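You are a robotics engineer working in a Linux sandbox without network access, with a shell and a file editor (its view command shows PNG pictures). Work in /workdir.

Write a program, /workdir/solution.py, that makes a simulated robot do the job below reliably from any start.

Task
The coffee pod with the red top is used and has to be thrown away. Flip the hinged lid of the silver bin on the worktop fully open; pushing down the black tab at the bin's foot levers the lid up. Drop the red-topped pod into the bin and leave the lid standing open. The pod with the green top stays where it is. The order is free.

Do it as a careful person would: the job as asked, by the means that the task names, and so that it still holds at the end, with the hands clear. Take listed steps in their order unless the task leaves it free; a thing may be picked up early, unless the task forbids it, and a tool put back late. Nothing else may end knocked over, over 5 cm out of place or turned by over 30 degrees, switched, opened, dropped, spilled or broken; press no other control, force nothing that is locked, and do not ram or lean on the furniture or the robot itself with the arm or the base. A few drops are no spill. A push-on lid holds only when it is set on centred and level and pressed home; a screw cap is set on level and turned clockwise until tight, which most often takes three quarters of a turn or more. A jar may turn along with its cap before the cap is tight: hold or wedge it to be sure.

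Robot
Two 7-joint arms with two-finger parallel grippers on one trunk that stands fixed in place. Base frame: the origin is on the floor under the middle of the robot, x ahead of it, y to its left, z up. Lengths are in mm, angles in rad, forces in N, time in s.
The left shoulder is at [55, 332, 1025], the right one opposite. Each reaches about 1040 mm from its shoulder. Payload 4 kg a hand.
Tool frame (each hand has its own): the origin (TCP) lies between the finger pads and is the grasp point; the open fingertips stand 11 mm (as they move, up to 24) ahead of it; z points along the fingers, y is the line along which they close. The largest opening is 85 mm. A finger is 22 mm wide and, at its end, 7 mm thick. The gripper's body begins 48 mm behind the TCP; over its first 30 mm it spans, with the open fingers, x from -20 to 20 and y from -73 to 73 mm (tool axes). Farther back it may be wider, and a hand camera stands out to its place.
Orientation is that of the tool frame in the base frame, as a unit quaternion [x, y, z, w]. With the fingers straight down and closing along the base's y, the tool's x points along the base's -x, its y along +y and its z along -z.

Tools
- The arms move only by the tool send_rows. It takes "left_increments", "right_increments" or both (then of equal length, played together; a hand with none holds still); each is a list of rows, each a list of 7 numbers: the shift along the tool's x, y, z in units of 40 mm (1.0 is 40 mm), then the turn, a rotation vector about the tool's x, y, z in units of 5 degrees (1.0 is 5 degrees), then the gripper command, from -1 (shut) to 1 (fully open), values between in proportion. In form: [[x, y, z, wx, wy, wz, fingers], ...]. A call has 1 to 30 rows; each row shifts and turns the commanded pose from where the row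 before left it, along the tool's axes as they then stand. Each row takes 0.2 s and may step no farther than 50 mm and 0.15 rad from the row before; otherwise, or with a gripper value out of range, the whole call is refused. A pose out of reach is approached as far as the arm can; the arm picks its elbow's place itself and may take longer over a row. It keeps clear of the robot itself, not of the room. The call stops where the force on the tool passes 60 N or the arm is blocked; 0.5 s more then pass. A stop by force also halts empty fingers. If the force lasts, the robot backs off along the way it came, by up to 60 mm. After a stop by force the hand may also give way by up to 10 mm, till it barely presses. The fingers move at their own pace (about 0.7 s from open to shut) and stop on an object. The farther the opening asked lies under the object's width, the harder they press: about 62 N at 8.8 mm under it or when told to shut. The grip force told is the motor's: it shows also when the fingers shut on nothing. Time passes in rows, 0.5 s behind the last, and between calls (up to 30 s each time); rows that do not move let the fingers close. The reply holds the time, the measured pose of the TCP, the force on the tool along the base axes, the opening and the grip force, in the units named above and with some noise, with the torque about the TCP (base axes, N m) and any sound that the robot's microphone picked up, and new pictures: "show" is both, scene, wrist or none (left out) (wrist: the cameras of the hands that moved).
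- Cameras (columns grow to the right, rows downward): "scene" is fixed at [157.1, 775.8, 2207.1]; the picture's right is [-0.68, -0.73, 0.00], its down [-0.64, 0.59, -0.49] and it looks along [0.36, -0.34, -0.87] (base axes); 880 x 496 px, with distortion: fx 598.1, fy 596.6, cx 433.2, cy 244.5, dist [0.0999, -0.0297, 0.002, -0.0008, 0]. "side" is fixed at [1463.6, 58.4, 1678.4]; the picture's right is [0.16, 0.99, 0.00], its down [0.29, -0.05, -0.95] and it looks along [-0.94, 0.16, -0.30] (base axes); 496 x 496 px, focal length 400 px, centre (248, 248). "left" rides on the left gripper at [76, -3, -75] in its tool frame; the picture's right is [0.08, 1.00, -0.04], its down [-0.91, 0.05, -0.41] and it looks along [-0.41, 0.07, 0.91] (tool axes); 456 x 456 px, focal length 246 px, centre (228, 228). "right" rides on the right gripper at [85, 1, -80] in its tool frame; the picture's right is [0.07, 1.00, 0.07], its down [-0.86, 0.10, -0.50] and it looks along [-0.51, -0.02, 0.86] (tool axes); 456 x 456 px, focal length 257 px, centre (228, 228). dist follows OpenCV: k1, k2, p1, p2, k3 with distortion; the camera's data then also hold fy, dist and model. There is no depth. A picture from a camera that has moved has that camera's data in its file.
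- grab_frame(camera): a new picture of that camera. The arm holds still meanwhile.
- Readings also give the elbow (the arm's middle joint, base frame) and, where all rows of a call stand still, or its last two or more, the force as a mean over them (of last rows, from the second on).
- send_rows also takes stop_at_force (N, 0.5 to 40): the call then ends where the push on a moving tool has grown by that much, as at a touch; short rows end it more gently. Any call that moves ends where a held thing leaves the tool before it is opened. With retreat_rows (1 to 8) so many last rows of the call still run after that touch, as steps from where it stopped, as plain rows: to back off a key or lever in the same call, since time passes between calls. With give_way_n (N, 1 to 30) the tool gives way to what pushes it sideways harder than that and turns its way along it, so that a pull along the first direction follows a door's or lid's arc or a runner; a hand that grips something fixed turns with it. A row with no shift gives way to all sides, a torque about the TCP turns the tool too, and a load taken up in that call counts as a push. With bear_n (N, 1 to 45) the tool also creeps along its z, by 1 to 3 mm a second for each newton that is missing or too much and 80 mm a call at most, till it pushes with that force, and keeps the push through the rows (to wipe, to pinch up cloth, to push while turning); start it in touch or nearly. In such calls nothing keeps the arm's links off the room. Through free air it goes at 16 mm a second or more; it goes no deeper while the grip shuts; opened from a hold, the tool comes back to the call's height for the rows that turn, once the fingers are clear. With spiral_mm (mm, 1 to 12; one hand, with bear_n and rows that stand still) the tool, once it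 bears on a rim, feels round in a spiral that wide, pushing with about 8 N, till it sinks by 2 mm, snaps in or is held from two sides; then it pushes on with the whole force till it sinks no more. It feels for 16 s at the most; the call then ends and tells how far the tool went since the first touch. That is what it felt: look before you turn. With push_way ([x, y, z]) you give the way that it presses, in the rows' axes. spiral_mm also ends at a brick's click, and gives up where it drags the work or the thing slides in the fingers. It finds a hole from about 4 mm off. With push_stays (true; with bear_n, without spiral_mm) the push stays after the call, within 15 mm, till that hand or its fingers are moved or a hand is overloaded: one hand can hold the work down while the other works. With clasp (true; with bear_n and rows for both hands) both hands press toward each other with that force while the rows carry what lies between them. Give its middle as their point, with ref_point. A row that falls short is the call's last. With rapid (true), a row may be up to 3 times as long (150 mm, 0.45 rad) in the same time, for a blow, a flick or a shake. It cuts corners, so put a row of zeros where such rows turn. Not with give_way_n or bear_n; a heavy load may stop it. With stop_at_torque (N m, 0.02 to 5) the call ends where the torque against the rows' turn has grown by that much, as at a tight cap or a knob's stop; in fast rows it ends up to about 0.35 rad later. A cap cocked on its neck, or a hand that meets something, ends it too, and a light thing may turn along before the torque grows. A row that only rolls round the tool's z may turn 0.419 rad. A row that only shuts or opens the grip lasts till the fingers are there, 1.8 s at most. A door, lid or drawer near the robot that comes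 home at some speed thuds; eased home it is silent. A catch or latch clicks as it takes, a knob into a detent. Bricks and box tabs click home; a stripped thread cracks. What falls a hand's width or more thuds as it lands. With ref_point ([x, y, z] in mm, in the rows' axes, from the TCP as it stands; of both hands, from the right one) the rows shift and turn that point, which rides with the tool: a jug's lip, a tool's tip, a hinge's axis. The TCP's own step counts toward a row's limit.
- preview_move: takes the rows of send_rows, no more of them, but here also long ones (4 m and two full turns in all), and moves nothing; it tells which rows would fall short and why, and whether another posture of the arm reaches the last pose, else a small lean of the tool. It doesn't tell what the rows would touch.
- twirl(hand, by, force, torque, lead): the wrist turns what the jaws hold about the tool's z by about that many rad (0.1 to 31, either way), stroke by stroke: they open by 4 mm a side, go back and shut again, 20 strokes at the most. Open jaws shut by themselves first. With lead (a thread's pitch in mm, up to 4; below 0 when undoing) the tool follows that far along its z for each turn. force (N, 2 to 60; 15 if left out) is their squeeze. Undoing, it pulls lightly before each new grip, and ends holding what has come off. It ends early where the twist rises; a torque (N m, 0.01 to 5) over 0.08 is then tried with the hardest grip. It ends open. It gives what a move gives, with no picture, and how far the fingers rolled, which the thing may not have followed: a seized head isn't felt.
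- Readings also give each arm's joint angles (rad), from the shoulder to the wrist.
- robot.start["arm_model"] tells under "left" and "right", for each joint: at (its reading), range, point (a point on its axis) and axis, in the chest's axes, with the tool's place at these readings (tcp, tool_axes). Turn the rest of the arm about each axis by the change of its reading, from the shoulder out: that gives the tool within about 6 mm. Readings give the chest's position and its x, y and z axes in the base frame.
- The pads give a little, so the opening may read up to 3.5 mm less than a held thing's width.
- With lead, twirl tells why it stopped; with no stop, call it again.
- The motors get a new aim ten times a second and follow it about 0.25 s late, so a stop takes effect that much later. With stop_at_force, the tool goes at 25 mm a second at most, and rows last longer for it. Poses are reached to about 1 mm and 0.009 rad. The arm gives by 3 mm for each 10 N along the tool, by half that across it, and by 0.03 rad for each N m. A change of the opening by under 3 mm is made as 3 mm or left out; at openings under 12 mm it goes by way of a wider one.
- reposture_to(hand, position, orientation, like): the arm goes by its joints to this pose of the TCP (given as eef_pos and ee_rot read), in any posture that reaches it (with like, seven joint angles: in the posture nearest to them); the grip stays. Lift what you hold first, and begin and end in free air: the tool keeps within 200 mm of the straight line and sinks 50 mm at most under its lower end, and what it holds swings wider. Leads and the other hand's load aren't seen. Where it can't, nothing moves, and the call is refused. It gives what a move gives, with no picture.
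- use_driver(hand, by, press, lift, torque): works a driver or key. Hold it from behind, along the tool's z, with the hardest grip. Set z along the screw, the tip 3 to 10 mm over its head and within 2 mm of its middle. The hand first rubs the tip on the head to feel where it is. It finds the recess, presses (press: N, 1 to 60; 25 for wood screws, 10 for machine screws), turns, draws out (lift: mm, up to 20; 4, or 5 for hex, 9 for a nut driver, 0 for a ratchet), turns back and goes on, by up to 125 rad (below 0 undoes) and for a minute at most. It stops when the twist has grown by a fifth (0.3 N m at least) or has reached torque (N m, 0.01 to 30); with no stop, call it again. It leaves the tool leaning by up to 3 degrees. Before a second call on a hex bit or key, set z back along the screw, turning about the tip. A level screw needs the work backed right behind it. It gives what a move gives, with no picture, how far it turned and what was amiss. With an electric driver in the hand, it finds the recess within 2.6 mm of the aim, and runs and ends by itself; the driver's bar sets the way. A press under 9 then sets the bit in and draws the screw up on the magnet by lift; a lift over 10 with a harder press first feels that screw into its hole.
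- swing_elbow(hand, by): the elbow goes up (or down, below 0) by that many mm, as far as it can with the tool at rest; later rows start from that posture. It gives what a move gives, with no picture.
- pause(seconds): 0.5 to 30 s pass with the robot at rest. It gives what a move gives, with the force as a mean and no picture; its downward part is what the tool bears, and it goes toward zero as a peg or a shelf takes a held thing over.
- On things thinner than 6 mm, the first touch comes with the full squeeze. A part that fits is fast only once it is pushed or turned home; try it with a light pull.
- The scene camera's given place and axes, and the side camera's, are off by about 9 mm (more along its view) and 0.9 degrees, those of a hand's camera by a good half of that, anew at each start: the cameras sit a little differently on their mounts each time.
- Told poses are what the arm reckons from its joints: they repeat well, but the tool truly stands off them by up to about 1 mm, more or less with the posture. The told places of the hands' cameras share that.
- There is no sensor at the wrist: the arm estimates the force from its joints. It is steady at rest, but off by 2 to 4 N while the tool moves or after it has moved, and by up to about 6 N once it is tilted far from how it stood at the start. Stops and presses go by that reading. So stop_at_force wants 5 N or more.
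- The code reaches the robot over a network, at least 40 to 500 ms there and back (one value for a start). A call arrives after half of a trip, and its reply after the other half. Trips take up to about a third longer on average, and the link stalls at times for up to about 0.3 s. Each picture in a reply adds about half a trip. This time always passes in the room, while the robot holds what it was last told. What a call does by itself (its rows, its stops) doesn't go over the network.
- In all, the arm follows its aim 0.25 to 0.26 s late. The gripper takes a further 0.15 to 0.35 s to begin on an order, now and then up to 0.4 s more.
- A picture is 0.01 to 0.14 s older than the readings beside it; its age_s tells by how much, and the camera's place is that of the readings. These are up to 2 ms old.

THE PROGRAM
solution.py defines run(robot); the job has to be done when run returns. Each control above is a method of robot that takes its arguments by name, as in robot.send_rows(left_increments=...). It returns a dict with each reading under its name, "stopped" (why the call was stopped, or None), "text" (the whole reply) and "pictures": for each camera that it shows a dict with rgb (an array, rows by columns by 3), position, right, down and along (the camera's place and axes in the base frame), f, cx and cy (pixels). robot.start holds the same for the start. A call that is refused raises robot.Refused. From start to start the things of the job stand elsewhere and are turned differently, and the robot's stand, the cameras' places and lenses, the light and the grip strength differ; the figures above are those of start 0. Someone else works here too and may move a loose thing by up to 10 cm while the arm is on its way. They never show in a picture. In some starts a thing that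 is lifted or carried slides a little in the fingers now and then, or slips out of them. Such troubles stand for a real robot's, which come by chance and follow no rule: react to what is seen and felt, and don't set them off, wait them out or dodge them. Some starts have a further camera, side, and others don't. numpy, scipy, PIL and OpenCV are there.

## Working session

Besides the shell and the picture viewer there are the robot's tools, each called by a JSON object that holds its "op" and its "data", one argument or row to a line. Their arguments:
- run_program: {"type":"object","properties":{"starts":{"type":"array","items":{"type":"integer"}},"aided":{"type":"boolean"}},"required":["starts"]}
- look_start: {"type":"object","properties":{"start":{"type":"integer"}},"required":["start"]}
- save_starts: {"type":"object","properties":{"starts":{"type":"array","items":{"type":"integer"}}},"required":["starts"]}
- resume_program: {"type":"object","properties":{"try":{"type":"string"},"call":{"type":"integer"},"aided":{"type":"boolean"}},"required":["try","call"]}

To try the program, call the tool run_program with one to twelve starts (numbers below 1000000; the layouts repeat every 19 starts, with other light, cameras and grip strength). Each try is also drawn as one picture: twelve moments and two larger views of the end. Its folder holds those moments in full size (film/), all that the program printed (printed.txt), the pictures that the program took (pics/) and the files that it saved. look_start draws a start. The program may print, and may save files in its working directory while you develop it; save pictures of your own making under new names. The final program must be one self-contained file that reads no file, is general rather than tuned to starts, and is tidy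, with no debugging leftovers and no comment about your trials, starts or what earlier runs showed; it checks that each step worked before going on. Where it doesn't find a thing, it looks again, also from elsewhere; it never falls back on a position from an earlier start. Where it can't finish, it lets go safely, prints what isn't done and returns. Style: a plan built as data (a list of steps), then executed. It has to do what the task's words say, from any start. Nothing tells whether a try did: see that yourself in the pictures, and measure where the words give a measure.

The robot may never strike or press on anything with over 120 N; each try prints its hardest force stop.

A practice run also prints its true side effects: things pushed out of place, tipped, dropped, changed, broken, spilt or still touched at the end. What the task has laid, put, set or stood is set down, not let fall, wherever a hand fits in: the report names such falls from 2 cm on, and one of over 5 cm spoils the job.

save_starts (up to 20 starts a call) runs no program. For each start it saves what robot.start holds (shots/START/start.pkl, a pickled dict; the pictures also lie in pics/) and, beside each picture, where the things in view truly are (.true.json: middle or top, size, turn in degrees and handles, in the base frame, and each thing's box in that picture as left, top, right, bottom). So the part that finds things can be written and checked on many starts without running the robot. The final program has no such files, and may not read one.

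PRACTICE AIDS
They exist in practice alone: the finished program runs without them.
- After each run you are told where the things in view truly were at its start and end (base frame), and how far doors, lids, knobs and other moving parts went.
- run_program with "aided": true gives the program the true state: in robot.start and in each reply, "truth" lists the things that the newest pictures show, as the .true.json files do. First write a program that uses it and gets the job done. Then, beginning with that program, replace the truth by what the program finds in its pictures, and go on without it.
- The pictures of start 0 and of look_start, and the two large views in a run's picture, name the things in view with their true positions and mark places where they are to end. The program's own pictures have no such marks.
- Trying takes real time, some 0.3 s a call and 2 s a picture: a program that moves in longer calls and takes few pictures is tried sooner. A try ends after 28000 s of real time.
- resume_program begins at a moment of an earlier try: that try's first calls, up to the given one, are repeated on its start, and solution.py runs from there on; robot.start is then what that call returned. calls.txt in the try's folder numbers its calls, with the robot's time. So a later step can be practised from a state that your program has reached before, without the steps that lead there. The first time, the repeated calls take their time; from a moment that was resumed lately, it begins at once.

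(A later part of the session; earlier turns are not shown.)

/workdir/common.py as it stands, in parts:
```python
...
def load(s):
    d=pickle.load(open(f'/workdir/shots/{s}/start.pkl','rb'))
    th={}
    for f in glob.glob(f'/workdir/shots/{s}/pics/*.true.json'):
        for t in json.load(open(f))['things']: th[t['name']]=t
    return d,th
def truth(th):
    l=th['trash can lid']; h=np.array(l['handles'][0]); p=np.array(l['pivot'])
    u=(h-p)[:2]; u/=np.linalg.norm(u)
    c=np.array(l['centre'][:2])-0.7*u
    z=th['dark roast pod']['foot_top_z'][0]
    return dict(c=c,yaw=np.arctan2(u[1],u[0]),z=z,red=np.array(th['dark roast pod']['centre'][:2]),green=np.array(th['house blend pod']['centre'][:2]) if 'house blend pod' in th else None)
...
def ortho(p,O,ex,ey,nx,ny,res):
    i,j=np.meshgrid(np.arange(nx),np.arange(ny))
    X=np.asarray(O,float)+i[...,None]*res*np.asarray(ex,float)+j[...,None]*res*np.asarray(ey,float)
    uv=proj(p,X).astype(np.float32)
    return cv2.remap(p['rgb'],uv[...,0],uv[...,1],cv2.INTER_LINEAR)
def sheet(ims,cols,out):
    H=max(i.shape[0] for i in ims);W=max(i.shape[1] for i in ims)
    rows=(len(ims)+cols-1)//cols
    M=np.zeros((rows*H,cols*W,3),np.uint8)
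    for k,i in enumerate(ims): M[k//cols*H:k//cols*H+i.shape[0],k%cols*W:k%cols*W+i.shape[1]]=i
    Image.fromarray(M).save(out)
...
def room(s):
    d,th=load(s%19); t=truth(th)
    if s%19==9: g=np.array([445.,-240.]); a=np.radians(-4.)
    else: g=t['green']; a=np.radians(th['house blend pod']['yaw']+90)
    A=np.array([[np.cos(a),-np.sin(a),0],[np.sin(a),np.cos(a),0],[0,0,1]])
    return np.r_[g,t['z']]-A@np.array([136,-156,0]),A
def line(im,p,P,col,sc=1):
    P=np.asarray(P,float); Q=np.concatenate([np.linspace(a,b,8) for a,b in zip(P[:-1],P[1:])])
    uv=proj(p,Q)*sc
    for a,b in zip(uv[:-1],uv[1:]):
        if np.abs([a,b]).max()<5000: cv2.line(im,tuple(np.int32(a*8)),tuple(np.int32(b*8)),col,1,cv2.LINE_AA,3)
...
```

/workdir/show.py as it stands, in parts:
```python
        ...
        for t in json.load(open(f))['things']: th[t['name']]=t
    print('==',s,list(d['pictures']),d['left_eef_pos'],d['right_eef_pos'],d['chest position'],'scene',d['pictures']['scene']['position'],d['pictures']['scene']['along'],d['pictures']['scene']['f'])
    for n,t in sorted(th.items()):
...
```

View /workdir/v/a.png

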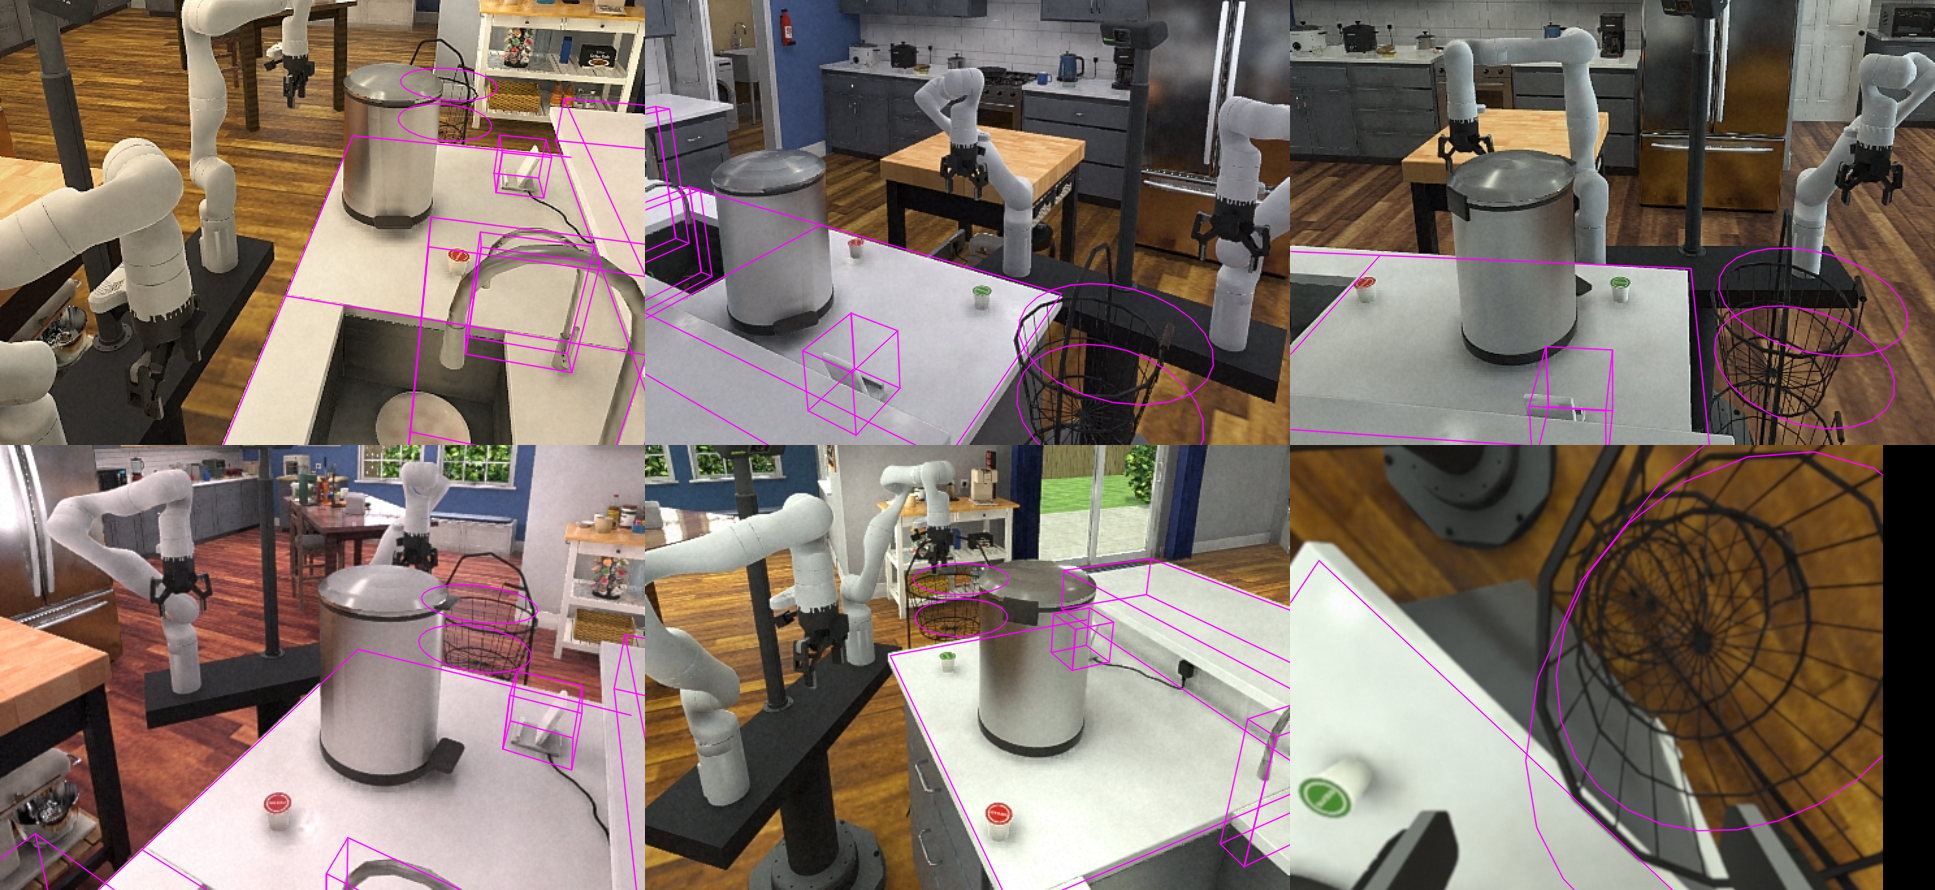

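```bash
cd /workdir; cat >> common.py <<'E'
def ray(p,uv):
    K=np.array([[p['f'],0,p['cx']],[0,p.get('fy',p['f']),p['cy']],[0,0,1]])
    x,y=cv2.undistortPoints(np.array([[uv]],float),K,np.array(p.get('dist',np.zeros(5)),float))[0,0]
    d=x*p['right']+y*p['down']+p['along']; return d/np.linalg.norm(d)
def tri(rays):
    M=sum(np.eye(3)-np.outer(d,d) for o,d in rays); b=sum((np.eye(3)-np.outer(d,d))@o for o,d in rays)
    X=np.linalg.solve(M,b); return X,[round(float(np.linalg.norm(np.cross(X-o,d)))) for o,d in rays]
E
python3 - <<'E'
from common import *
def T(n,l,base=False):
    R=[]
    for s,c,uv in l:
        p=load(s)[0]['pictures'][c]; O,A=room(s)
        if base: O,A=np.zeros(3),np.eye(3)
        R.append((A.T@(p['position']-O),A.T@ray(p,uv)))
    X,e=tri(R); print(n,X.round(),e)
T('arch',[(7,'side',(368,237)),(2,'side',(335,185)),(11,'side',(348,342))])
S='scene'
T('big apex',[(2,S,(130,132)),(8,S,(112,216)),(17,S,(85,165)),(2,'side',(425,347))])
T('big end',[(2,S,(208,182)),(8,S,(166,266)),(17,S,(157,207)),(0,S,(538,76))])
T('big base',[(2,S,(150,282)),(8,S,(112,372)),(17,S,(108,333)),(0,S,(464,97))])
T('small apex',[(2,S,(195,259)),(8,S,(170,310)),(17,S,(190,278)),(0,S,(432,82))])
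T('small end',[(2,S,(238,284)),(8,S,(206,339)),(17,S,(224,303)),(0,S,(455,138))])
T('small base',[(2,S,(197,354)),(8,S,(166,422)),(17,S,(190,392)),(0,S,(410,148))])
T('bar corner',[(5,S,(430,168)),(10,S,(709,338)),(11,S,(594,174)),(0,S,(48,364))])
T('head',[(10,S,(439,36)),(8,S,(535,72)),(5,S,(20,160)),(7,S,(797,55))],True)
T('mast foot',[(10,S,(442,222)),(8,S,(512,315)),(5,S,(190,392)),(7,S,(668,300))],True)
for s in range(19):
    O,A=room(s); t=truth(load(s)[1])
    f=lambda v:(A.T@(np.r_[v,0]-O))[:2].round()
    print(s,'corner',O[:2].round(),'ang',round(np.degrees(np.arctan2(A[1,0],A[0,0]))),'bin',f(t['c']),'yaw',round(np.degrees(t['yaw']-np.arctan2(A[1,0],A[0,0]))%360),'red',f(t['red']),'robot',f([0,0]))
ims=[]
for s,c,h in [(3,'side','right'),(10,'side','right'),(11,'side','left'),(9,'side','right')]:
    d=load(s)[0];p=d['pictures'][c]; P=np.array(d[h+'_eef_pos'])
    v=P-p['position']; ex=np.array([1,0,0]) if abs(v[1])>abs(v[0]) else np.array([0,1,0])
    im=ortho(p,P-150*ex+[0,0,400],ex,[0,0,-1],300,450,1)
    for k in range(0,451,50): cv2.line(im,(0,k),(8,k),(255,255,0)); cv2.line(im,(k,442),(k,450),(255,255,0))
    ims.append(im)
sheet(ims,4,'v/a.png')
E
```

```text
arch [282. 162. 311.] [24, 27, 7]
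big apex [  407. -1125.   416.] [13, 19, 21, 30]
big end [  323. -1146.   203.] [8, 14, 21, 15]
big base [  547. -1150.   -20.] [8, 11, 26, 21]
small apex [ 432. -873.  303.] [18, 25, 18, 13]
small end [ 384. -903.  135.] [12, 11, 14, 13]
small base [ 536. -902.  -23.] [15, 12, 19, 17]
bar corner [639.  71. 113.] [14, 10, 8, 5]
head [ -41.   -2. 1549.] [21, 4, 22, 20]
mast foot [-80.  11. 712.] [20, 15, 17, 19]
0 corner [341. 926.] ang 6 bin [ 158. -361.] yaw 81 red [ 187. -589.] robot [-436. -885.]
1 corner [230. 284.] ang 50 bin [ 215. -366.] yaw 132 red [ 234. -693.] robot [-366.   -6.]
2 corner [287. 915.] ang 5 bin [ 167. -413.] yaw 283 red [ 360. -662.] robot [-366. -886.]
3 corner [344. 190.] ang 52 bin [ 150. -372.] yaw 26 red [  50. -597.] robot [-362.  154.]
4 corner [269. 194.] ang 41 bin [ 257. -393.] yaw 67 red [ 214. -729.] robot [-330.   30.]
5 corner [280. 122.] ang 38 bin [ 240. -455.] yaw 45 red [  37. -707.] robot [-296.   76.]
6 corner [256. 189.] ang 45 bin [ 304. -350.] yaw 171 red [ 218. -708.] robot [-314.   47.]
7 corner [315. 186.] ang 39 bin [ 231. -407.] yaw 356 red [ 162. -682.] robot [-362.   54.]
8 corner [427. 495.] ang -5 bin [ 267. -341.] yaw 174 red [ 291. -751.] robot [-382. -531.]
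9 corner [320. -75.] ang -4 bin [ 246. -371.] yaw 138 red [ 173. -758.] robot [-325.   52.]
10 corner [261. 262.] ang 45 bin [ 214. -418.] yaw 262 red [ 175. -744.] robot [-370.   -1.]
11 corner [376. -31.] ang 5 bin [ 375. -590.] yaw 59 red [  91. -595.] robot [-372.   64.]
12 corner [266. 276.] ang 50 bin [ 277. -368.] yaw 106 red [ 241. -584.] robot [-383.   26.]
13 corner [363. 805.] ang 2 bin [ 247. -424.] yaw 189 red [ 330. -714.] robot [-391. -792.]
14 corner [418. 424.] ang -7 bin [ 375. -416.] yaw 117 red [  66. -599.] robot [-363. -472.]
15 corner [279. 274.] ang 44 bin [ 172. -428.] yaw 172 red [ 144. -752.] robot [-391.   -3.]
16 corner [362. 657.] ang 4 bin [ 224. -338.] yaw 235 red [ 367. -613.] robot [-407. -630.]
17 corner [377. 661.] ang 3 bin [ 247. -344.] yaw 178 red [ 374. -656.] robot [-411. -640.]
18 corner [465. 569.] ang -7 bin [ 263. -510.] yaw 228 red [ 209. -734.] robot [-392. -622.]
```

View /workdir/v/a.png

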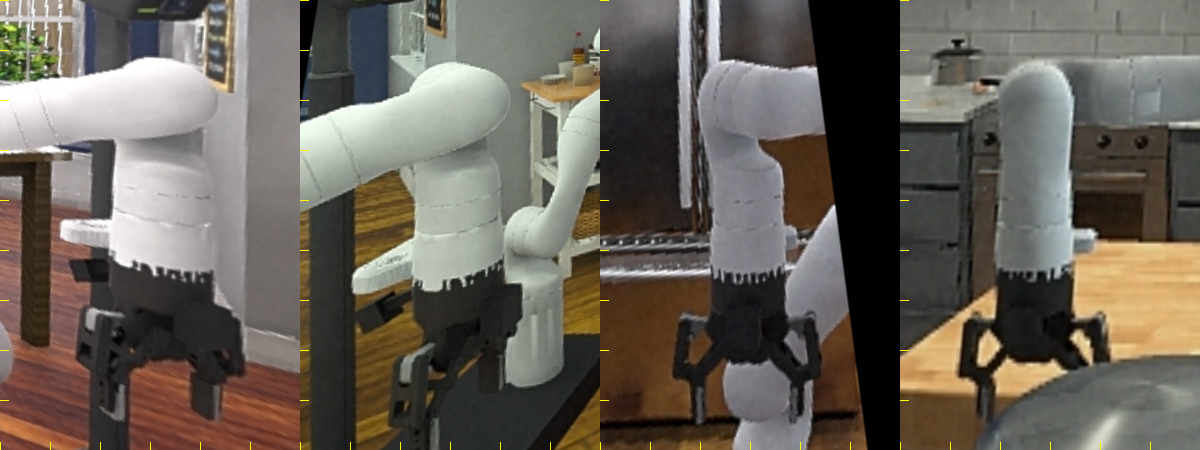

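```bash
mkdir -p /workdir/src; cd /workdir; cat > src/10_head.py <<'E'
"""Open the pedal bin, throw the red-topped pod in and leave the lid standing open.

The pedal levers the lid about three quarters of the way up. One hand holds the pedal down while
the other eases the lid on to its stop, where it stands by itself. Lengths are in mm, angles in rad.
"""
from dataclasses import dataclass, replace

import cv2
import numpy as np
from scipy import ndimage
from scipy.spatial.transform import Rotation

UP = np.array([0.0, 0.0, 1.0])
RNG = np.random.default_rng(0)
OPEN, SHUT = 85.0, 0.0

# The bin, in its own frame: origin under its middle, x toward the pedal, z up.
BIN_RADIUS, BIN_HEIGHT = 125.0, 345.0
HINGE = np.array([-126.0, 0.0, 349.0])
LID_RADIUS, LID_DOME = 128.0, 34.0
LID_BY_PEDAL, LID_OPEN = np.radians(68.0), np.radians(94.0)
PEDAL_SPOT, PEDAL_TRAVEL = np.array([155.0, 0.0, 44.0]), 29.0
POD_RADIUS, POD_HEIGHT = 22.5, 43.0

# Boxes round the fittings, from the worktop's free corner: x into its depth, y beyond its end.
FITTINGS = {
    "raised bar": ((630, -3000, -50), (1200, 140, 170)),
    "phone stand": ((460, -295, -50), (620, -150, 140)),
    "small tap": ((355, -930, -50), (590, -850, 320)),
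    "large tap": ((280, -1190, -50), (600, -1080, 450)),
    "basket": ((100, -15, -50), (490, 370, 150)),
    "basket handle": ((100, 115, -50), (490, 215, 335)),
}
# The robot's mast and head, in the base frame.
TRUNK = (((-120, -45, 700), (-20, 45, 1500)), ((-150, -135, 1440), (70, 135, 1660)))


class Trouble(Exception):
    """A step did not work."""


E
cat > src/20_geom.py <<'E'
# ---------------------------------------------------------------------------------- geometry

def norm(v):
    return np.linalg.norm(v, axis=-1)


def unit(v):
    return v / np.maximum(norm(v), 1e-9)[..., None]


def turn(rotvec):
    return Rotation.from_rotvec(rotvec).as_matrix()


def turn_between(a, b):
    """Rotation vector, in base axes, that takes orientation a to b."""
    return Rotation.from_matrix(b @ np.swapaxes(a, -1, -2)).as_rotvec()


def direction(heading, rise):
    heading, rise = np.broadcast_arrays(heading, rise)
    return np.stack([np.cos(rise) * np.cos(heading), np.cos(rise) * np.sin(heading), np.sin(rise)], -1)


def aimed(z, roll):
    """Tool orientations with the fingers along z. At roll 0 they close level, camera on top."""
    level = unit(np.cross(z, UP) + [0, 1e-6, 0])
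    y = np.cos(roll)[:, None] * level + np.sin(roll)[:, None] * np.cross(z, level)
    return np.stack([np.cross(y, z), y, z], -1)


def box_distance(points, low, high):
    excess = np.maximum(np.subtract(low, points), points - high)
    return norm(np.maximum(excess, 0)) + np.minimum(excess.max(-1), 0)


def drum_distance(points, radius, low, high, bore=-np.inf):
    """Distance from an upright cylinder or tube round the z axis."""
    r, z = np.hypot(points[..., 0], points[..., 1]), points[..., 2]
    out, over = np.maximum(r - radius, bore - r), np.maximum(low - z, z - high)
    return np.hypot(np.maximum(out, 0), np.maximum(over, 0)) + np.minimum(np.maximum(out, over), 0)


@dataclass
class Frame:
    origin: np.ndarray
    axes: np.ndarray
    scale: float = 1.0

    def to_base(self, points):
        return self.origin + self.scale * np.asarray(points) @ self.axes.T

    def to_local(self, points):
        return (points - self.origin) @ self.axes / self.scale


def lid_frame(bin_frame, angle):
    """Origin in the middle of the lid, level with the hinge; x toward its lip, z out of its dome."""
    tilt = turn([0, -angle, 0])
    middle = HINGE - HINGE[0] * tilt[:, 0]
    return Frame(bin_frame.to_base(middle), bin_frame.axes @ tilt, bin_frame.scale)


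E
cat > src/30_arm.py <<'E'
# -------------------------------------------------------------------------------- kinematics

def fingertip(opening):
    """How far the fingertips stand ahead of the TCP."""
    return 24.0 - 13.0 * (opening / OPEN) ** 2


class Arm:
    """Kinematics of one arm and its shape as balls. All methods work on batches."""
    PADS = 4        # the first balls of the hand are the finger pads
    LINKS = ((1, 3, 0.25, 55), (1, 3, 0.42, 55), (1, 3, 0.6, 55), (1, 3, 0.8, 60), (1, 3, 1.0, 68),
             (3, 5, 0.2, 58), (3, 5, 0.4, 52), (3, 5, 0.6, 48), (3, 5, 0.8, 50))

    def __init__(self, name, start):
        model = start["arm_model"][name]
        chest = Frame(np.array(start["chest position"]), np.array(start["chest axes"]).T)
        self.name = name
        self.zero = np.array(model["at"])
        self.low, self.high = np.array(model["range"]).T
        self.points = chest.to_base(model["point"] + [model["tcp"]])
        self.axes = unit(np.array(model["axis"]) @ chest.axes.T)
        self.tool = Rotation.from_matrix(chest.axes @ np.array(model["tool_axes"]).T).as_matrix()
        self.shoulder = self.points[1]
        camera = start["pictures"][name]
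        self.eye = (camera["position"] - self.points[7]) @ self.tool

    def chain(self, q):
        """Points on the joints with the TCP last, the joints' axes, and the tool's orientation."""
        rot = np.broadcast_to(np.eye(3), (len(q), 3, 3))
        points, axes = [np.broadcast_to(self.points[0], (len(q), 3))], []
        for j, axis in enumerate(self.axes):
            angle = (q[:, j] - self.zero[j])[:, None, None]
            k = np.cross(np.eye(3), axis)
            axes.append(rot @ axis)
            rot = rot @ (np.eye(3) + np.sin(angle) * k + (1 - np.cos(angle)) * (k @ k))
            points.append(points[-1] + rot @ (self.points[j + 1] - self.points[j]))
        return np.stack(points, 1), np.stack(axes, 1), rot @ self.tool

    def pose(self, q):
        points, _, rot = self.chain(q)
        return points[:, 7], rot

    def solve(self, q, pos, rot, rounds):
        """Postures near q that put the tool at the poses, and which of them got there."""
        for left in range(rounds, -1, -1):
            points, axes, now = self.chain(q)
            error = np.hstack([(pos - points[:, 7]) / 300, turn_between(now, rot)])
            if not left:
                return q, norm(error) < 0.006
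            jac = np.concatenate([np.cross(axes, points[:, 7:] - points[:, :7]) / 300, axes], 2)
            gram = np.swapaxes(jac, 1, 2) @ jac + 0.002 * np.eye(6)
            step = (jac @ np.linalg.solve(gram, error[..., None]))[..., 0]
            step /= np.maximum(np.abs(step).max(1, keepdims=True) / 0.6, 1)
            q = np.clip(q + step, self.low + 0.04, self.high - 0.04)

    def slack(self, q):
        """How far postures are from the joints' ends and from a stretched elbow."""
        return np.minimum(np.minimum(q - self.low, self.high - q).min(1), (q[:, 3] - 0.2) * 0.7)

    def hand_balls(self, pos, rot, opening, load=0.0):
        tip, half = fingertip(opening), opening / 2
        pairs = [(0, half + 2, tip - 10, 12), (0, half + 4, tip - 28, 13), (0, half + 20, tip - 50, 19),
                 (0, 42 + 0.3 * half, -58, 24), (0, 45, -88, 25), (55, 24, -155, 30)]
        balls = [(x, side * y, z, r) for x, y, z, r in pairs for side in (-1, 1)]
        balls += [(0, 0, -72, 34), (0, 0, -110, 44), (0, 0, -150, 46), (0, 0, -190, 46), (0, 0, -230, 46),
                  (0, 0, -270, 50), (0, 0, -310, 56), (*(self.eye + [3, 0, -10]), 30), (52, 0, -108, 22)]
        if load:
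            balls.append((0, 0, 10, load))
        balls = np.array(balls, float)
        return pos[:, None] + balls[:, :3] @ np.swapaxes(rot, 1, 2), balls[:, 3]

    def balls(self, q, opening, load=0.0):
        points, _, rot = self.chain(q)
        hand, radii = self.hand_balls(points[:, 7], rot, opening, load)
        links = np.stack([points[:, a] * (1 - t) + points[:, b] * t for a, b, t, _ in self.LINKS], 1)
        return np.concatenate([hand, links], 1), np.r_[radii, [link[3] for link in self.LINKS]]


@dataclass
class Space:
    """What one arm has to keep clear of."""
    arm: Arm
    worktop: Frame
    bin: Frame
    lid_angles: tuple       # every angle that the lid may take meanwhile
    others: tuple           # centres and radii of balls: the other arm, the pods
    opening: float = OPEN
    load: float = 0.0       # radius of what the hand holds
    doubt: float = 0.0      # how far the bin may be from where it is thought to be
    touching: bool = False  # the pads may touch the bin and come close to the worktop

    def gap(self, centres, radii):
        """The least distance of each set of balls from anything."""
        on_top, in_bin = self.worktop.to_local(centres), self.bin.to_local(centres)
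        near = [drum_distance(in_bin, BIN_RADIUS, 0, BIN_HEIGHT, bore=BIN_RADIUS - 12),
                box_distance(in_bin, (120, -42, 0), (176, 42, 30 if self.touching else 46)),
                box_distance(in_bin, (-140, -40, 305), (-115, 40, 360))]
        for angle in self.lid_angles:
            in_lid = lid_frame(self.bin, angle).to_local(centres)
            near += [drum_distance(in_lid, LID_RADIUS, -4, LID_DOME),
                     box_distance(in_lid, (120, -42, -4), (150, 42, 8))]
        near = np.minimum(np.min(near, 0) * self.bin.scale - self.doubt, on_top[..., 2])
        if self.touching:
            near[:, :Arm.PADS] += 30
        rest = [box_distance(on_top, *box) for box in FITTINGS.values()]
        rest += [box_distance(centres, *box) for box in TRUNK]
        others, sizes = self.others
        squares = (centres ** 2).sum(-1)[..., None] + (others ** 2).sum(-1) - 2 * centres @ others.T
        rest.append((np.sqrt(np.maximum(squares, 0)) - sizes).min(-1))
        return (np.minimum(near, np.min(rest, 0)) - radii).min(1)

    def hand_clearance(self, pos, rot):
        return self.gap(*self.arm.hand_balls(pos, rot, self.opening, self.load))

    def clearance(self, q):
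        centres, radii = self.arm.balls(q, self.opening, self.load)
        hand = slice(0, -len(Arm.LINKS))
        own = drum_distance(centres[:, hand] - self.arm.shoulder, 75, -400, 90) - radii[hand]
        return np.minimum(self.gap(centres, radii), own.min(1))


E
cat > src/40_plan.py <<'E'
# --------------------------------------------------------------------------- motion planning

@dataclass
class Stroke:
    """A run of tool poses that one arm can follow, and its posture at each."""
    score: float
    space: Space
    pos: np.ndarray
    rot: np.ndarray
    postures: np.ndarray


def best_strokes(spaces, pos, rot, merit, posture, least=6.0, ample=35.0):
    """Rank candidate runs of poses, [candidate, stage], by merit, clearance and ease for the arm."""
    arm, stages = spaces[0].arm, range(len(spaces))
    wrists = pos - 310 * rot[..., 2]
    keep = np.flatnonzero(norm(wrists - arm.shoulder).max(1) < 730)
    room = np.full(len(keep), ample)
    for k in stages:
        if len(keep):
            room = np.minimum(room, spaces[k].hand_clearance(pos[keep, k], rot[keep, k]))
            keep, room = keep[room > least], room[room > least]
    if not len(keep):
        return []
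    ranked = keep[np.argsort(-(merit[keep] + room))]
    which = ranked[(RNG.random(1500) ** 2 * len(ranked)).astype(int)]
    q = RNG.uniform(arm.low, arm.high, (len(which), 7)) * 0.8
    q[::2] = np.clip(posture + RNG.normal(0, 0.5, q[::2].shape), arm.low, arm.high)
    track = np.zeros((len(which), len(spaces), 7))
    room, slack = np.full(len(which), ample), np.full(len(which), 0.35)
    for k in stages:
        reached, good = arm.solve(q, pos[which, k], rot[which, k], 8 if k else 35)
        room = np.minimum(room, spaces[k].clearance(reached))
        slack = np.minimum(slack, arm.slack(reached))
        good &= (room > least) & (slack > 0.06) & ((k == 0) | (np.abs(reached - q).max(1) < 0.6))
        track[:, k] = reached
        which, q, track, room, slack = (a[good] for a in (which, reached, track, room, slack))
        if not len(which):
            return []
    elbow = arm.chain(track[:, -1])[0][:, 3, 2] - arm.shoulder[2]
    score = merit[which] + room + 50 * slack + 0.03 * np.minimum(elbow, 250) - 2.5 * norm(track[:, 0] - posture)
    return [Stroke(score[i], spaces[0], pos[which[i]], rot[which[i]], track[i]) for i in np.argsort(-score)[:40]]


def between(a, b, step=0.03):
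    return np.linspace(a, b, int(norm(b - a) / step) + 2)


def find_way(space, start, goal, margin):
    """Postures that lead from start to goal by straight joint moves, or None (RRT-Connect)."""
    ends = np.array([start, goal])
    at_ends = space.clearance(ends) - 3

    def free_part(a, b):
        """The postures from a toward b up to the first tight one, and whether they get to b."""
        q = between(a, b)
        wanted = np.minimum((at_ends + 40 * norm(q[:, None] - ends)).min(1), margin)
        tight = np.flatnonzero(space.clearance(q) < wanted)
        return (q[:tight[0]], False) if len(tight) else (q, True)

    def grow(tree, target):
        branch = min(tree, key=lambda way: norm(way[-1] - target))
        q, whole = free_part(branch[-1], target)
        if whole or len(q) > 5:
            tree.append(branch + [target if whole else q[int(0.7 * len(q))]])
            return tree[-1], whole
        return branch, False

    def shorten(way):
        for _ in range(60):
            if len(way) < 3:
                break
            i, j = np.sort(RNG.choice(len(way) - 1, 2, replace=False))
            a, b = (way[k] + RNG.random() * (way[k + 1] - way[k]) for k in (i, j))
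            if free_part(a, b)[1]:
                way = way[:i + 1] + [a, b] + way[j + 1:]
        short, i = [way[0]], 0
        while i < len(way) - 1:
            i = next(j for j in range(len(way) - 1, i, -1) if j == i + 1 or free_part(way[i], way[j])[1])
            short.append(way[i])
        return short

    if free_part(start, goal)[1]:
        return [start, goal]
    trees = [[[start]], [[goal]]]
    for attempt in range(300):
        side = attempt % 2
        near = start + RNG.random() * (goal - start) if attempt % 4 < 2 else ends[side]
        target = near + RNG.normal(0, RNG.uniform(0.2, 1.0), 7)
        first, _ = grow(trees[side], np.clip(target, space.arm.low + 0.15, space.arm.high - 0.15))
        second, met = grow(trees[1 - side], first[-1])
        if met:
            way = first + second[-2::-1]
            return shorten(way[::-1] if side else way)
    return None


def short_legs(arm, a, b):
    """Cut a joint move into legs along which the tool goes fairly straight."""
    pos, _ = arm.pose(np.linspace(a, b, 11))
    bulge = norm(pos - np.linspace(pos[0], pos[-1], 11)).max()
    sag = min(pos[0, 2], pos[-1, 2]) - pos[:, 2].min()
    if bulge < 60 and sag < 25 and np.abs(b - a).max() < 1.6:
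        return [b]
    return short_legs(arm, a, (a + b) / 2) + short_legs(arm, (a + b) / 2, b)


E
cat > src/50_hand.py <<'E'
# ---------------------------------------------------------------------------- moving the hands

class Hand:
    """One hand of the robot: its latest readings and the calls that move it."""

    def __init__(self, name, robot, readings):
        self.name, self.robot, self.readings = name, robot, readings
        self.arm = Arm(name, robot.start)
        self.opening = min(float(self.read("width")), OPEN)

    def read(self, what):
        return np.array(self.readings[f"{self.name}_{what}"], float)

    @property
    def pos(self):
        return self.read("eef_pos")

    @property
    def rot(self):
        return Rotation.from_quat(self.read("ee_rot")).as_matrix()

    @property
    def posture(self):
        return self.read("joint angles")

    def send(self, rows, **options):
        """Play rows of shifts and turns in tool axes. Returns why they were stopped, or None."""
        for first in range(0, len(rows), 30):
            scaled = [[*map(float, row[:3] / 40), *map(float, np.degrees(row[3:]) / 5),
                       float(2 * self.opening / OPEN - 1)] for row in rows[first:first + 30]]
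            self.readings.update(self.robot.send_rows(**{f"{self.name}_increments": scaled}, **options))
            if self.readings["stopped"]:
                break
        return self.readings["stopped"]

    def glide(self, positions, orientations=None, step=20.0, **options):
        """Go straight through the poses, by step mm a row. Returns why it was stopped, or None."""
        pos, rot, rows = self.pos, self.rot, []
        for k, target in enumerate(positions):
            spin = np.zeros(3) if orientations is None else turn_between(rot, orientations[k])
            count = int(max(norm(target - pos) / step, norm(spin) / 0.1)) + 1
            for _ in range(count):
                rows.append(np.r_[(target - pos) @ rot, spin @ rot] / count)
                rot = turn(spin / count) @ rot
            pos = target
        return self.send(rows, **options)

    def grip(self, opening):
        if opening != self.opening:
            self.opening = opening
            self.send(np.zeros((2, 6)))

    def swing(self, posture):
        """Go by the joints to a nearby posture. Returns why it was stopped, or None."""
        pos, rot = self.arm.pose(np.linspace(self.posture, posture, 6)[1:])
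        try:
            self.readings.update(self.robot.reposture_to(
                hand=self.name, position=pos[-1].tolist(),
                orientation=Rotation.from_matrix(rot[-1]).as_quat().tolist(), like=posture.tolist()))
        except self.robot.Refused as refusal:
            return str(refusal)
        return self.readings["stopped"]


E
cat > src/exp1.py <<'E'
import pickle,time
def run(robot):
    rd=dict(robot.start); H={n:Hand(n,robot,rd) for n in('left','right')}
    T=lambda:{t['name']:t for t in rd['truth']}
    B=Frame(np.array([641.8,330,913.]),turn([0,0,np.radians(-178.7)]))
    W=Frame(np.array([377,661,913.]),turn([0,0,np.radians(3)]))
    def space(h,lids,**k):
        o=H['left' if h.name=='right' else 'right']; c,r=o.arm.balls(o.posture[None],o.opening)
        return Space(h.arm,W,B,lids,(np.r_[c[0],[[521,512,934],[785,25,934]]],np.r_[r+15,35,35]),h.opening,**k)
    def rep(h,tag):
        t=T(); p,R=h.arm.pose(h.posture[None])
        print(tag,rd['t'],'fk',(p[0]-h.pos).round(1),'F',h.read('ft_force'),'lid',t.get('trash can lid',{}).get('now'),t.get('trash can lid',{}).get('pivot'),rd['stopped'])
    def go(h,st,sp=None):
        way=find_way(sp or st.space,h.posture,st.postures[0],35)
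        for a,b in zip(way,way[1:]):
            for q in short_legs(h.arm,a,b):
                r=h.swing(q); print('swing',rd['t'],r,np.abs(h.posture-q).max().round(3),(h.pos-h.arm.pose(q[None])[0][0]).round(1))
    L,Rr=H['left'],H['right']; L.grip(0); Rr.grip(0)
    N=3000
    z=direction(RNG.uniform(-np.pi,np.pi,N),-RNG.uniform(.3,1.4,N)); rot=aimed(z,RNG.uniform(-np.pi,np.pi,N))
    p=B.to_base(PEDAL_SPOT)-24*z
    pos=np.stack([p+30*UP,p-25*UP],1); rot=np.stack([rot,rot],1)
    sp=space(L,(0,.4,.8,1.2)); t0=time.time()
    st=best_strokes([sp,replace(sp,touching=True)],pos,rot,-20*z[:,2],L.posture)[0]; print('plan',time.time()-t0,st.score,st.rot[0][:,2])
    go(L,st)
    L.glide([st.pos[1]],step=2.5,stop_at_force=6); rep(L,'touch'); z0=L.pos[2]
    L.glide([L.pos-20*UP],step=3); rep(L,'down')
    L.glide([L.pos-14*UP],step=1.2,stop_at_force=10); rep(L,'end'); print(z0-L.pos[2],(L.posture-st.postures[1]).round(2))
    # look at the lid's underside
    tgt=lid_frame(B,LID_BY_PEDAL).origin
    sp=space(Rr,(LID_BY_PEDAL,))
    z=direction(RNG.uniform(-1,1,N),RNG.uniform(-.4,.4,N)); rot=aimed(z,RNG.uniform(-.5,.5,N))
    st=best_strokes([sp],(tgt-280*z)[:,None],rot[:,None],40*z[:,0],Rr.posture)[0]; go(Rr,st)
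    robot.grab_frame(camera='right'); robot.grab_frame(camera='side')
    z=direction(np.array([.3]),np.array([0.])); rot=aimed(z,np.zeros(1))[0]; z=z[0]
    ang=LID_BY_PEDAL
    for x in [0,50,80,100,138]:
        F=lid_frame(B,ang)
        Rr.glide([F.to_base([x,0,-25])-24*z],[rot])
        for d in range(-4,44,6):
            Rr.glide([F.to_base([x,0,d])-24*z],[rot],step=4)
            a=np.radians(T()['trash can lid']['now'])
            if a>ang+.01: break
        ang=a; print('x',x,'lid',np.degrees(a),'tip',lid_frame(B,a).to_local(Rr.pos+24*Rr.rot[:,2]).round(1))
        Rr.glide([F.to_base([x,0,-25])-24*z],[rot])
    for a in [84,87,89,91,93,94,95,96,97,98]:
        Rr.glide([lid_frame(B,np.radians(a)).to_base([138,0,-2])-24*z],[rot],step=4)
        rd.update(robot.pause(seconds=1.5)); rep(Rr,a)
    robot.grab_frame(camera='side');robot.grab_frame(camera='scene')
    Rr.glide([Rr.pos-60*z],step=4); L.glide([L.pos+50*UP],step=4); rep(L,'done')
E
cat src/[1-5]*.py src/exp1.py > solution.py
```

```text
(no output)
```

{"op": "run_program", "data": {
  "starts": [17],
  "aided": true
}}

```text
start 17: the program ran to its end; ended at 143 s after 92 calls; force stops 0; side effects: trash can lid is still touched; picture: runs/007_start17/film.png
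truly, at the start (base frame, mm): trash can lid middle [641.0, 330.0, 1276.0], turned to -0.0 degrees (shut 0.0, open 94.0); dark roast pod middle [785.0, 25.0, 934.0], turned 174.0 degrees; trash can pedal middle [492.0, 327.0, 952.0], turned to -0.0 degrees (shut 0.0, open 6.0); house blend pod middle [521.0, 512.0, 934.0], turned -87.0 degrees; trash can middle [642.0, 330.0, 1085.0], turned -89.0 degrees
truly, at the end (base frame, mm): trash can lid middle [712.0, 332.0, 1376.0], turned to 57.9 degrees (shut 0.0, open 94.0); dark roast pod middle [785.0, 25.0, 934.0], turned 174.0 degrees; trash can pedal middle [492.0, 327.0, 952.0], turned to -0.0 degrees (shut 0.0, open 6.0); trash can middle [642.0, 330.0, 1085.0], turned -89.0 degrees; house blend pod middle [521.0, 512.0, 934.0], turned -87.0 degrees; peninsula top drawer middle [616.0, 315.0, 726.0], slid to 0.0 (shut 0.0, open 410.0)
truly, parts that move: trash can lid turns from 0 (shut) to 94 (open) degrees: -0 at the start, -0 to 72.4 on the way, 57.9 at the end; trash can pedal turns from 0 (shut) to 6 (open) degrees: -0 at the start, -0 to 6.5 on the way, -0 at the end; peninsula top drawer slides from 0 (shut) to 410 (open) mm: 0 at the start, 0 to 0 on the way, 0 at the end
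plan 0.49883317947387695 59.15609341586295 [ 0.2308531  -0.04394202 -0.97199586]
swing 6.7 None 0.004 [-0.5 -0.1 -0.6]
touch 10.2 fk [-0.2 -0.6 -0.4] F [ 0.2 -0.3  0.9] lid -0.0 [767.0, 333.0, 1262.0] stopped in row 14 (left hand): the force on the tool changed by as much as was asked; the commanded pose now lies on the row's line, as far along as the tool got
down 12.3 fk [ 0.4 -0.2 -0.5] F [-4.1  0.  11.5] lid 34.8 [767.0, 333.0, 1262.0] None
end 15.5 fk [ 0.3  0.8 -0.6] F [-0.8 -0.1  8.6] lid 68.2 [767.0, 333.0, 1262.0] None
30.100000000000023 [ 0.01 -0.01  0.01  0.    0.01 -0.   -0.01]
swing 21.3 None 0.032 [ 0.  -0.6  0.4]
swing 25.4 None 0.012 [ 0.2  0.  -0.3]
swing 27.7 None 0.03 [-0.2 -0.6 -0. ]
swing 29.4 None 0.045 [-0.3  0.4  0.1]
swing 31.5 None 0.056 [ 0.3 -0.3 -0. ]
x 0 lid 70.2 tip [-2.3  6.8 -7.6]
x 50 lid 68.2 tip [28.3  9.8 -9.5]
x 80 lid 68.2 tip [ 51.6  14.1 -10.2]
x 100 lid 68.2 tip [ 69.   16.3 -11.8]
x 138 lid 68.2 tip [ 88.8  20.5 -12.8]
84 94.8 fk [ 0.1  0.5 -0.3] F [ 0.7  3.1 -0.1] lid 68.2 [767.0, 333.0, 1262.0] None
87 98.3 fk [ 0.4  0.4 -0.6] F [-0.5  2.  -0.8] lid 68.2 [767.0, 333.0, 1262.0] None
89 101.8 fk [0.  0.3 0.7] F [-0.3  1.3  0.8] lid 68.2 [767.0, 333.0, 1262.0] None
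91 105.3 fk [ 0.6  0.1 -0.4] F [-0.1  0.3 -0.5] lid 68.4 [767.0, 333.0, 1262.0] None
93 109.7 fk [-0.5  0.3  0.7] F [-1.6  2.   0.3] lid 69.5 [767.0, 333.0, 1262.0] None
94 115.5 fk [ 0.3 -0.1 -0.3] F [ 0.   2.8 -0.3] lid 70.3 [767.0, 333.0, 1262.0] None
95 121.7 fk [ 0.1  0.1 -0. ] F [ 1.6  2.7 -0.3] lid 70.6 [767.0, 333.0, 1262.0] None
96 125.9 fk [-0.  -0.1  0.6] F [1.3 3.6 0. ] lid 71.0 [767.0, 333.0, 1262.0] None
97 130.3 fk [ 0.2 -0.3  0.5] F [1.  3.5 1.2] lid 71.5 [767.0, 333.0, 1262.0] None
98 134.8 fk [-0.3  0.5  0.6] F [0.2 1.3 0.5] lid 72.4 [767.0, 333.0, 1262.0] None
done 143.0 fk [-0.1  0.3 -0. ] F [ 0.4 -0.5  1.4] lid 57.9 [767.0, 333.0, 1262.0] None
```

```bash
cd /workdir; python3 - <<'E'
s=open('src/exp1.py').read()
s=s.replace("L,Rr=H['left'],H['right']","Rr,L=H['left'],H['right']").replace("; print('swing',rd['t'],r,np.abs(h.posture-q).max().round(3),(h.pos-h.arm.pose(q[None])[0][0]).round(1))","; r and print('swing',r)")
s=s.replace("'fk',(p[0]-h.pos).round(1),","").replace("rd['stopped'])","bool(rd['stopped']))")
s=s.replace("robot.grab_frame(camera='right')","robot.grab_frame(camera='left')")
s=s.replace("""    z=direction(np.array([.3]),np.array([0.])); rot=aimed(z,np.zeros(1))[0]; z=z[0]
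""","""    z=direction(RNG.uniform(-.2,.2,N),RNG.uniform(-.1,.3,N)); rot=aimed(z,RNG.uniform(-3,3,N))
    pos=np.stack([lid_frame(B,a).to_base([x,0,-30])-24*z for a,x in[(1.19,0),(1.25,60),(1.35,130),(1.55,138),(1.8,138)]],1)
    st=best_strokes([replace(sp,lid_angles=())]*5,pos,np.stack([rot]*5,1),400*z[:,0],Rr.posture)[0]; go(Rr,st,sp)
    rot=st.rot[0]; z=rot[:,2]; print(z)
""")
s=s.replace("[84,87,89,91,93,94,95,96,97,98]","[86,89,91,93,94,95,96,97,98]")
open('src/exp1.py','w').write(s)
E
cat src/[1-5]*.py src/exp1.py > solution.py
```

```text
(no output)
```

{"op": "run_program", "data": {
  "starts": [17],
  "aided": true
}}

```text
start 17: the program ran to its end; ended at 109 s after 57 calls; force stops 0; side effects: none; picture: runs/008_start17/film.png
truly, at the start (base frame, mm): trash can lid middle [641.0, 330.0, 1276.0], turned to -0.0 degrees (shut 0.0, open 94.0); dark roast pod middle [785.0, 25.0, 934.0], turned 174.0 degrees; trash can pedal middle [492.0, 327.0, 952.0], turned to -0.0 degrees (shut 0.0, open 6.0); house blend pod middle [521.0, 512.0, 934.0], turned -87.0 degrees; trash can middle [642.0, 330.0, 1085.0], turned -89.0 degrees
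truly, at the end (base frame, mm): trash can lid middle [790.0, 334.0, 1387.0], turned to 94.0 degrees (shut 0.0, open 94.0); dark roast pod middle [785.0, 25.0, 934.0], turned 174.0 degrees; trash can pedal middle [493.0, 327.0, 952.0], turned to -0.0 degrees (shut 0.0, open 6.0); trash can middle [643.0, 331.0, 1085.0], turned -89.0 degrees; house blend pod middle [521.0, 512.0, 934.0], turned -87.0 degrees
truly, parts that move: trash can lid turns from 0 (shut) to 94 (open) degrees: -0 at the start, -0 to 94 on the way, 94 at the end; trash can pedal turns from 0 (shut) to 6 (open) degrees: -0 at the start, -0 to 6.5 on the way, -0 at the end; peninsula top drawer slides from 0 (shut) to 410 (open) mm: 0 at the start, 0 to 0 on the way, 0 at the end
plan 0.3905622959136963 42.15766623762375 [ 0.32174008  0.53367229 -0.78209795]
touch 15.9 F [-0.6  0.5  1.3] lid -0.0 [767.0, 333.0, 1262.0] True
down 18.1 F [-1.3 -3.2 15.2] lid 12.0 [767.0, 333.0, 1262.0] False
end 21.3 F [-0.2 -1.   9.9] lid 58.4 [767.0, 333.0, 1262.0] False
25.0 [-0.01 -0.01 -0.01  0.01  0.02 -0.   -0.02]
[ 0.99984234  0.00731426 -0.01618037]
x 0 lid 71.1 tip [ 0.3 -0.6 -4.5]
x 50 lid 73.0 tip [49.6  0.1 -4.3]
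x 80 lid 74.6 tip [80.6 -0.1 -4.3]
x 100 lid 76.0 tip [100.   -0.2  -3.8]
x 138 lid 77.6 tip [1.38e+02 1.00e-01 3.00e-01]
86 72.5 F [-1.9 -2.7 -0.6] lid 85.5 [767.0, 333.0, 1262.0] False
89 76.4 F [-2.7 -2.8  0. ] lid 88.4 [767.0, 333.0, 1262.0] False
91 80.1 F [-2.2 -2.8 -0.7] lid 90.3 [767.0, 333.0, 1262.0] False
93 83.8 F [-2.4 -4.  -0.1] lid 94.0 [767.0, 333.0, 1262.0] False
94 87.2 F [-2.7 -2.4  1.5] lid 94.0 [767.0, 333.0, 1262.0] False
95 90.9 F [-4.1 -2.2 -0.9] lid 94.0 [767.0, 333.0, 1262.0] False
96 94.3 F [-11.1  -4.5  -1.9] lid 94.0 [769.0, 333.0, 1262.0] False
97 97.8 F [-12.2  -4.   -1.2] lid 94.0 [772.0, 333.0, 1262.0] False
98 101.3 F [-13.4  -3.7  -0.5] lid 94.0 [775.0, 334.0, 1262.0] False
done 109.3 F [ 1.4  1.  -1.2] lid 94.0 [768.0, 333.0, 1262.0] False
```

```bash
cd /workdir; python3 - <<'E'
from common import *
fs=sorted(glob.glob('runs/008_start17/pics/*.png'))[4:]; print(fs)
ims=[np.array(Image.open(f))[:,-560:] for f in fs]
sheet(ims,4,'v/a.png')
E
```

```text
['runs/008_start17/pics/016_left.png', 'runs/008_start17/pics/017_side.png', 'runs/008_start17/pics/070_side.png', 'runs/008_start17/pics/071_scene.png']
```

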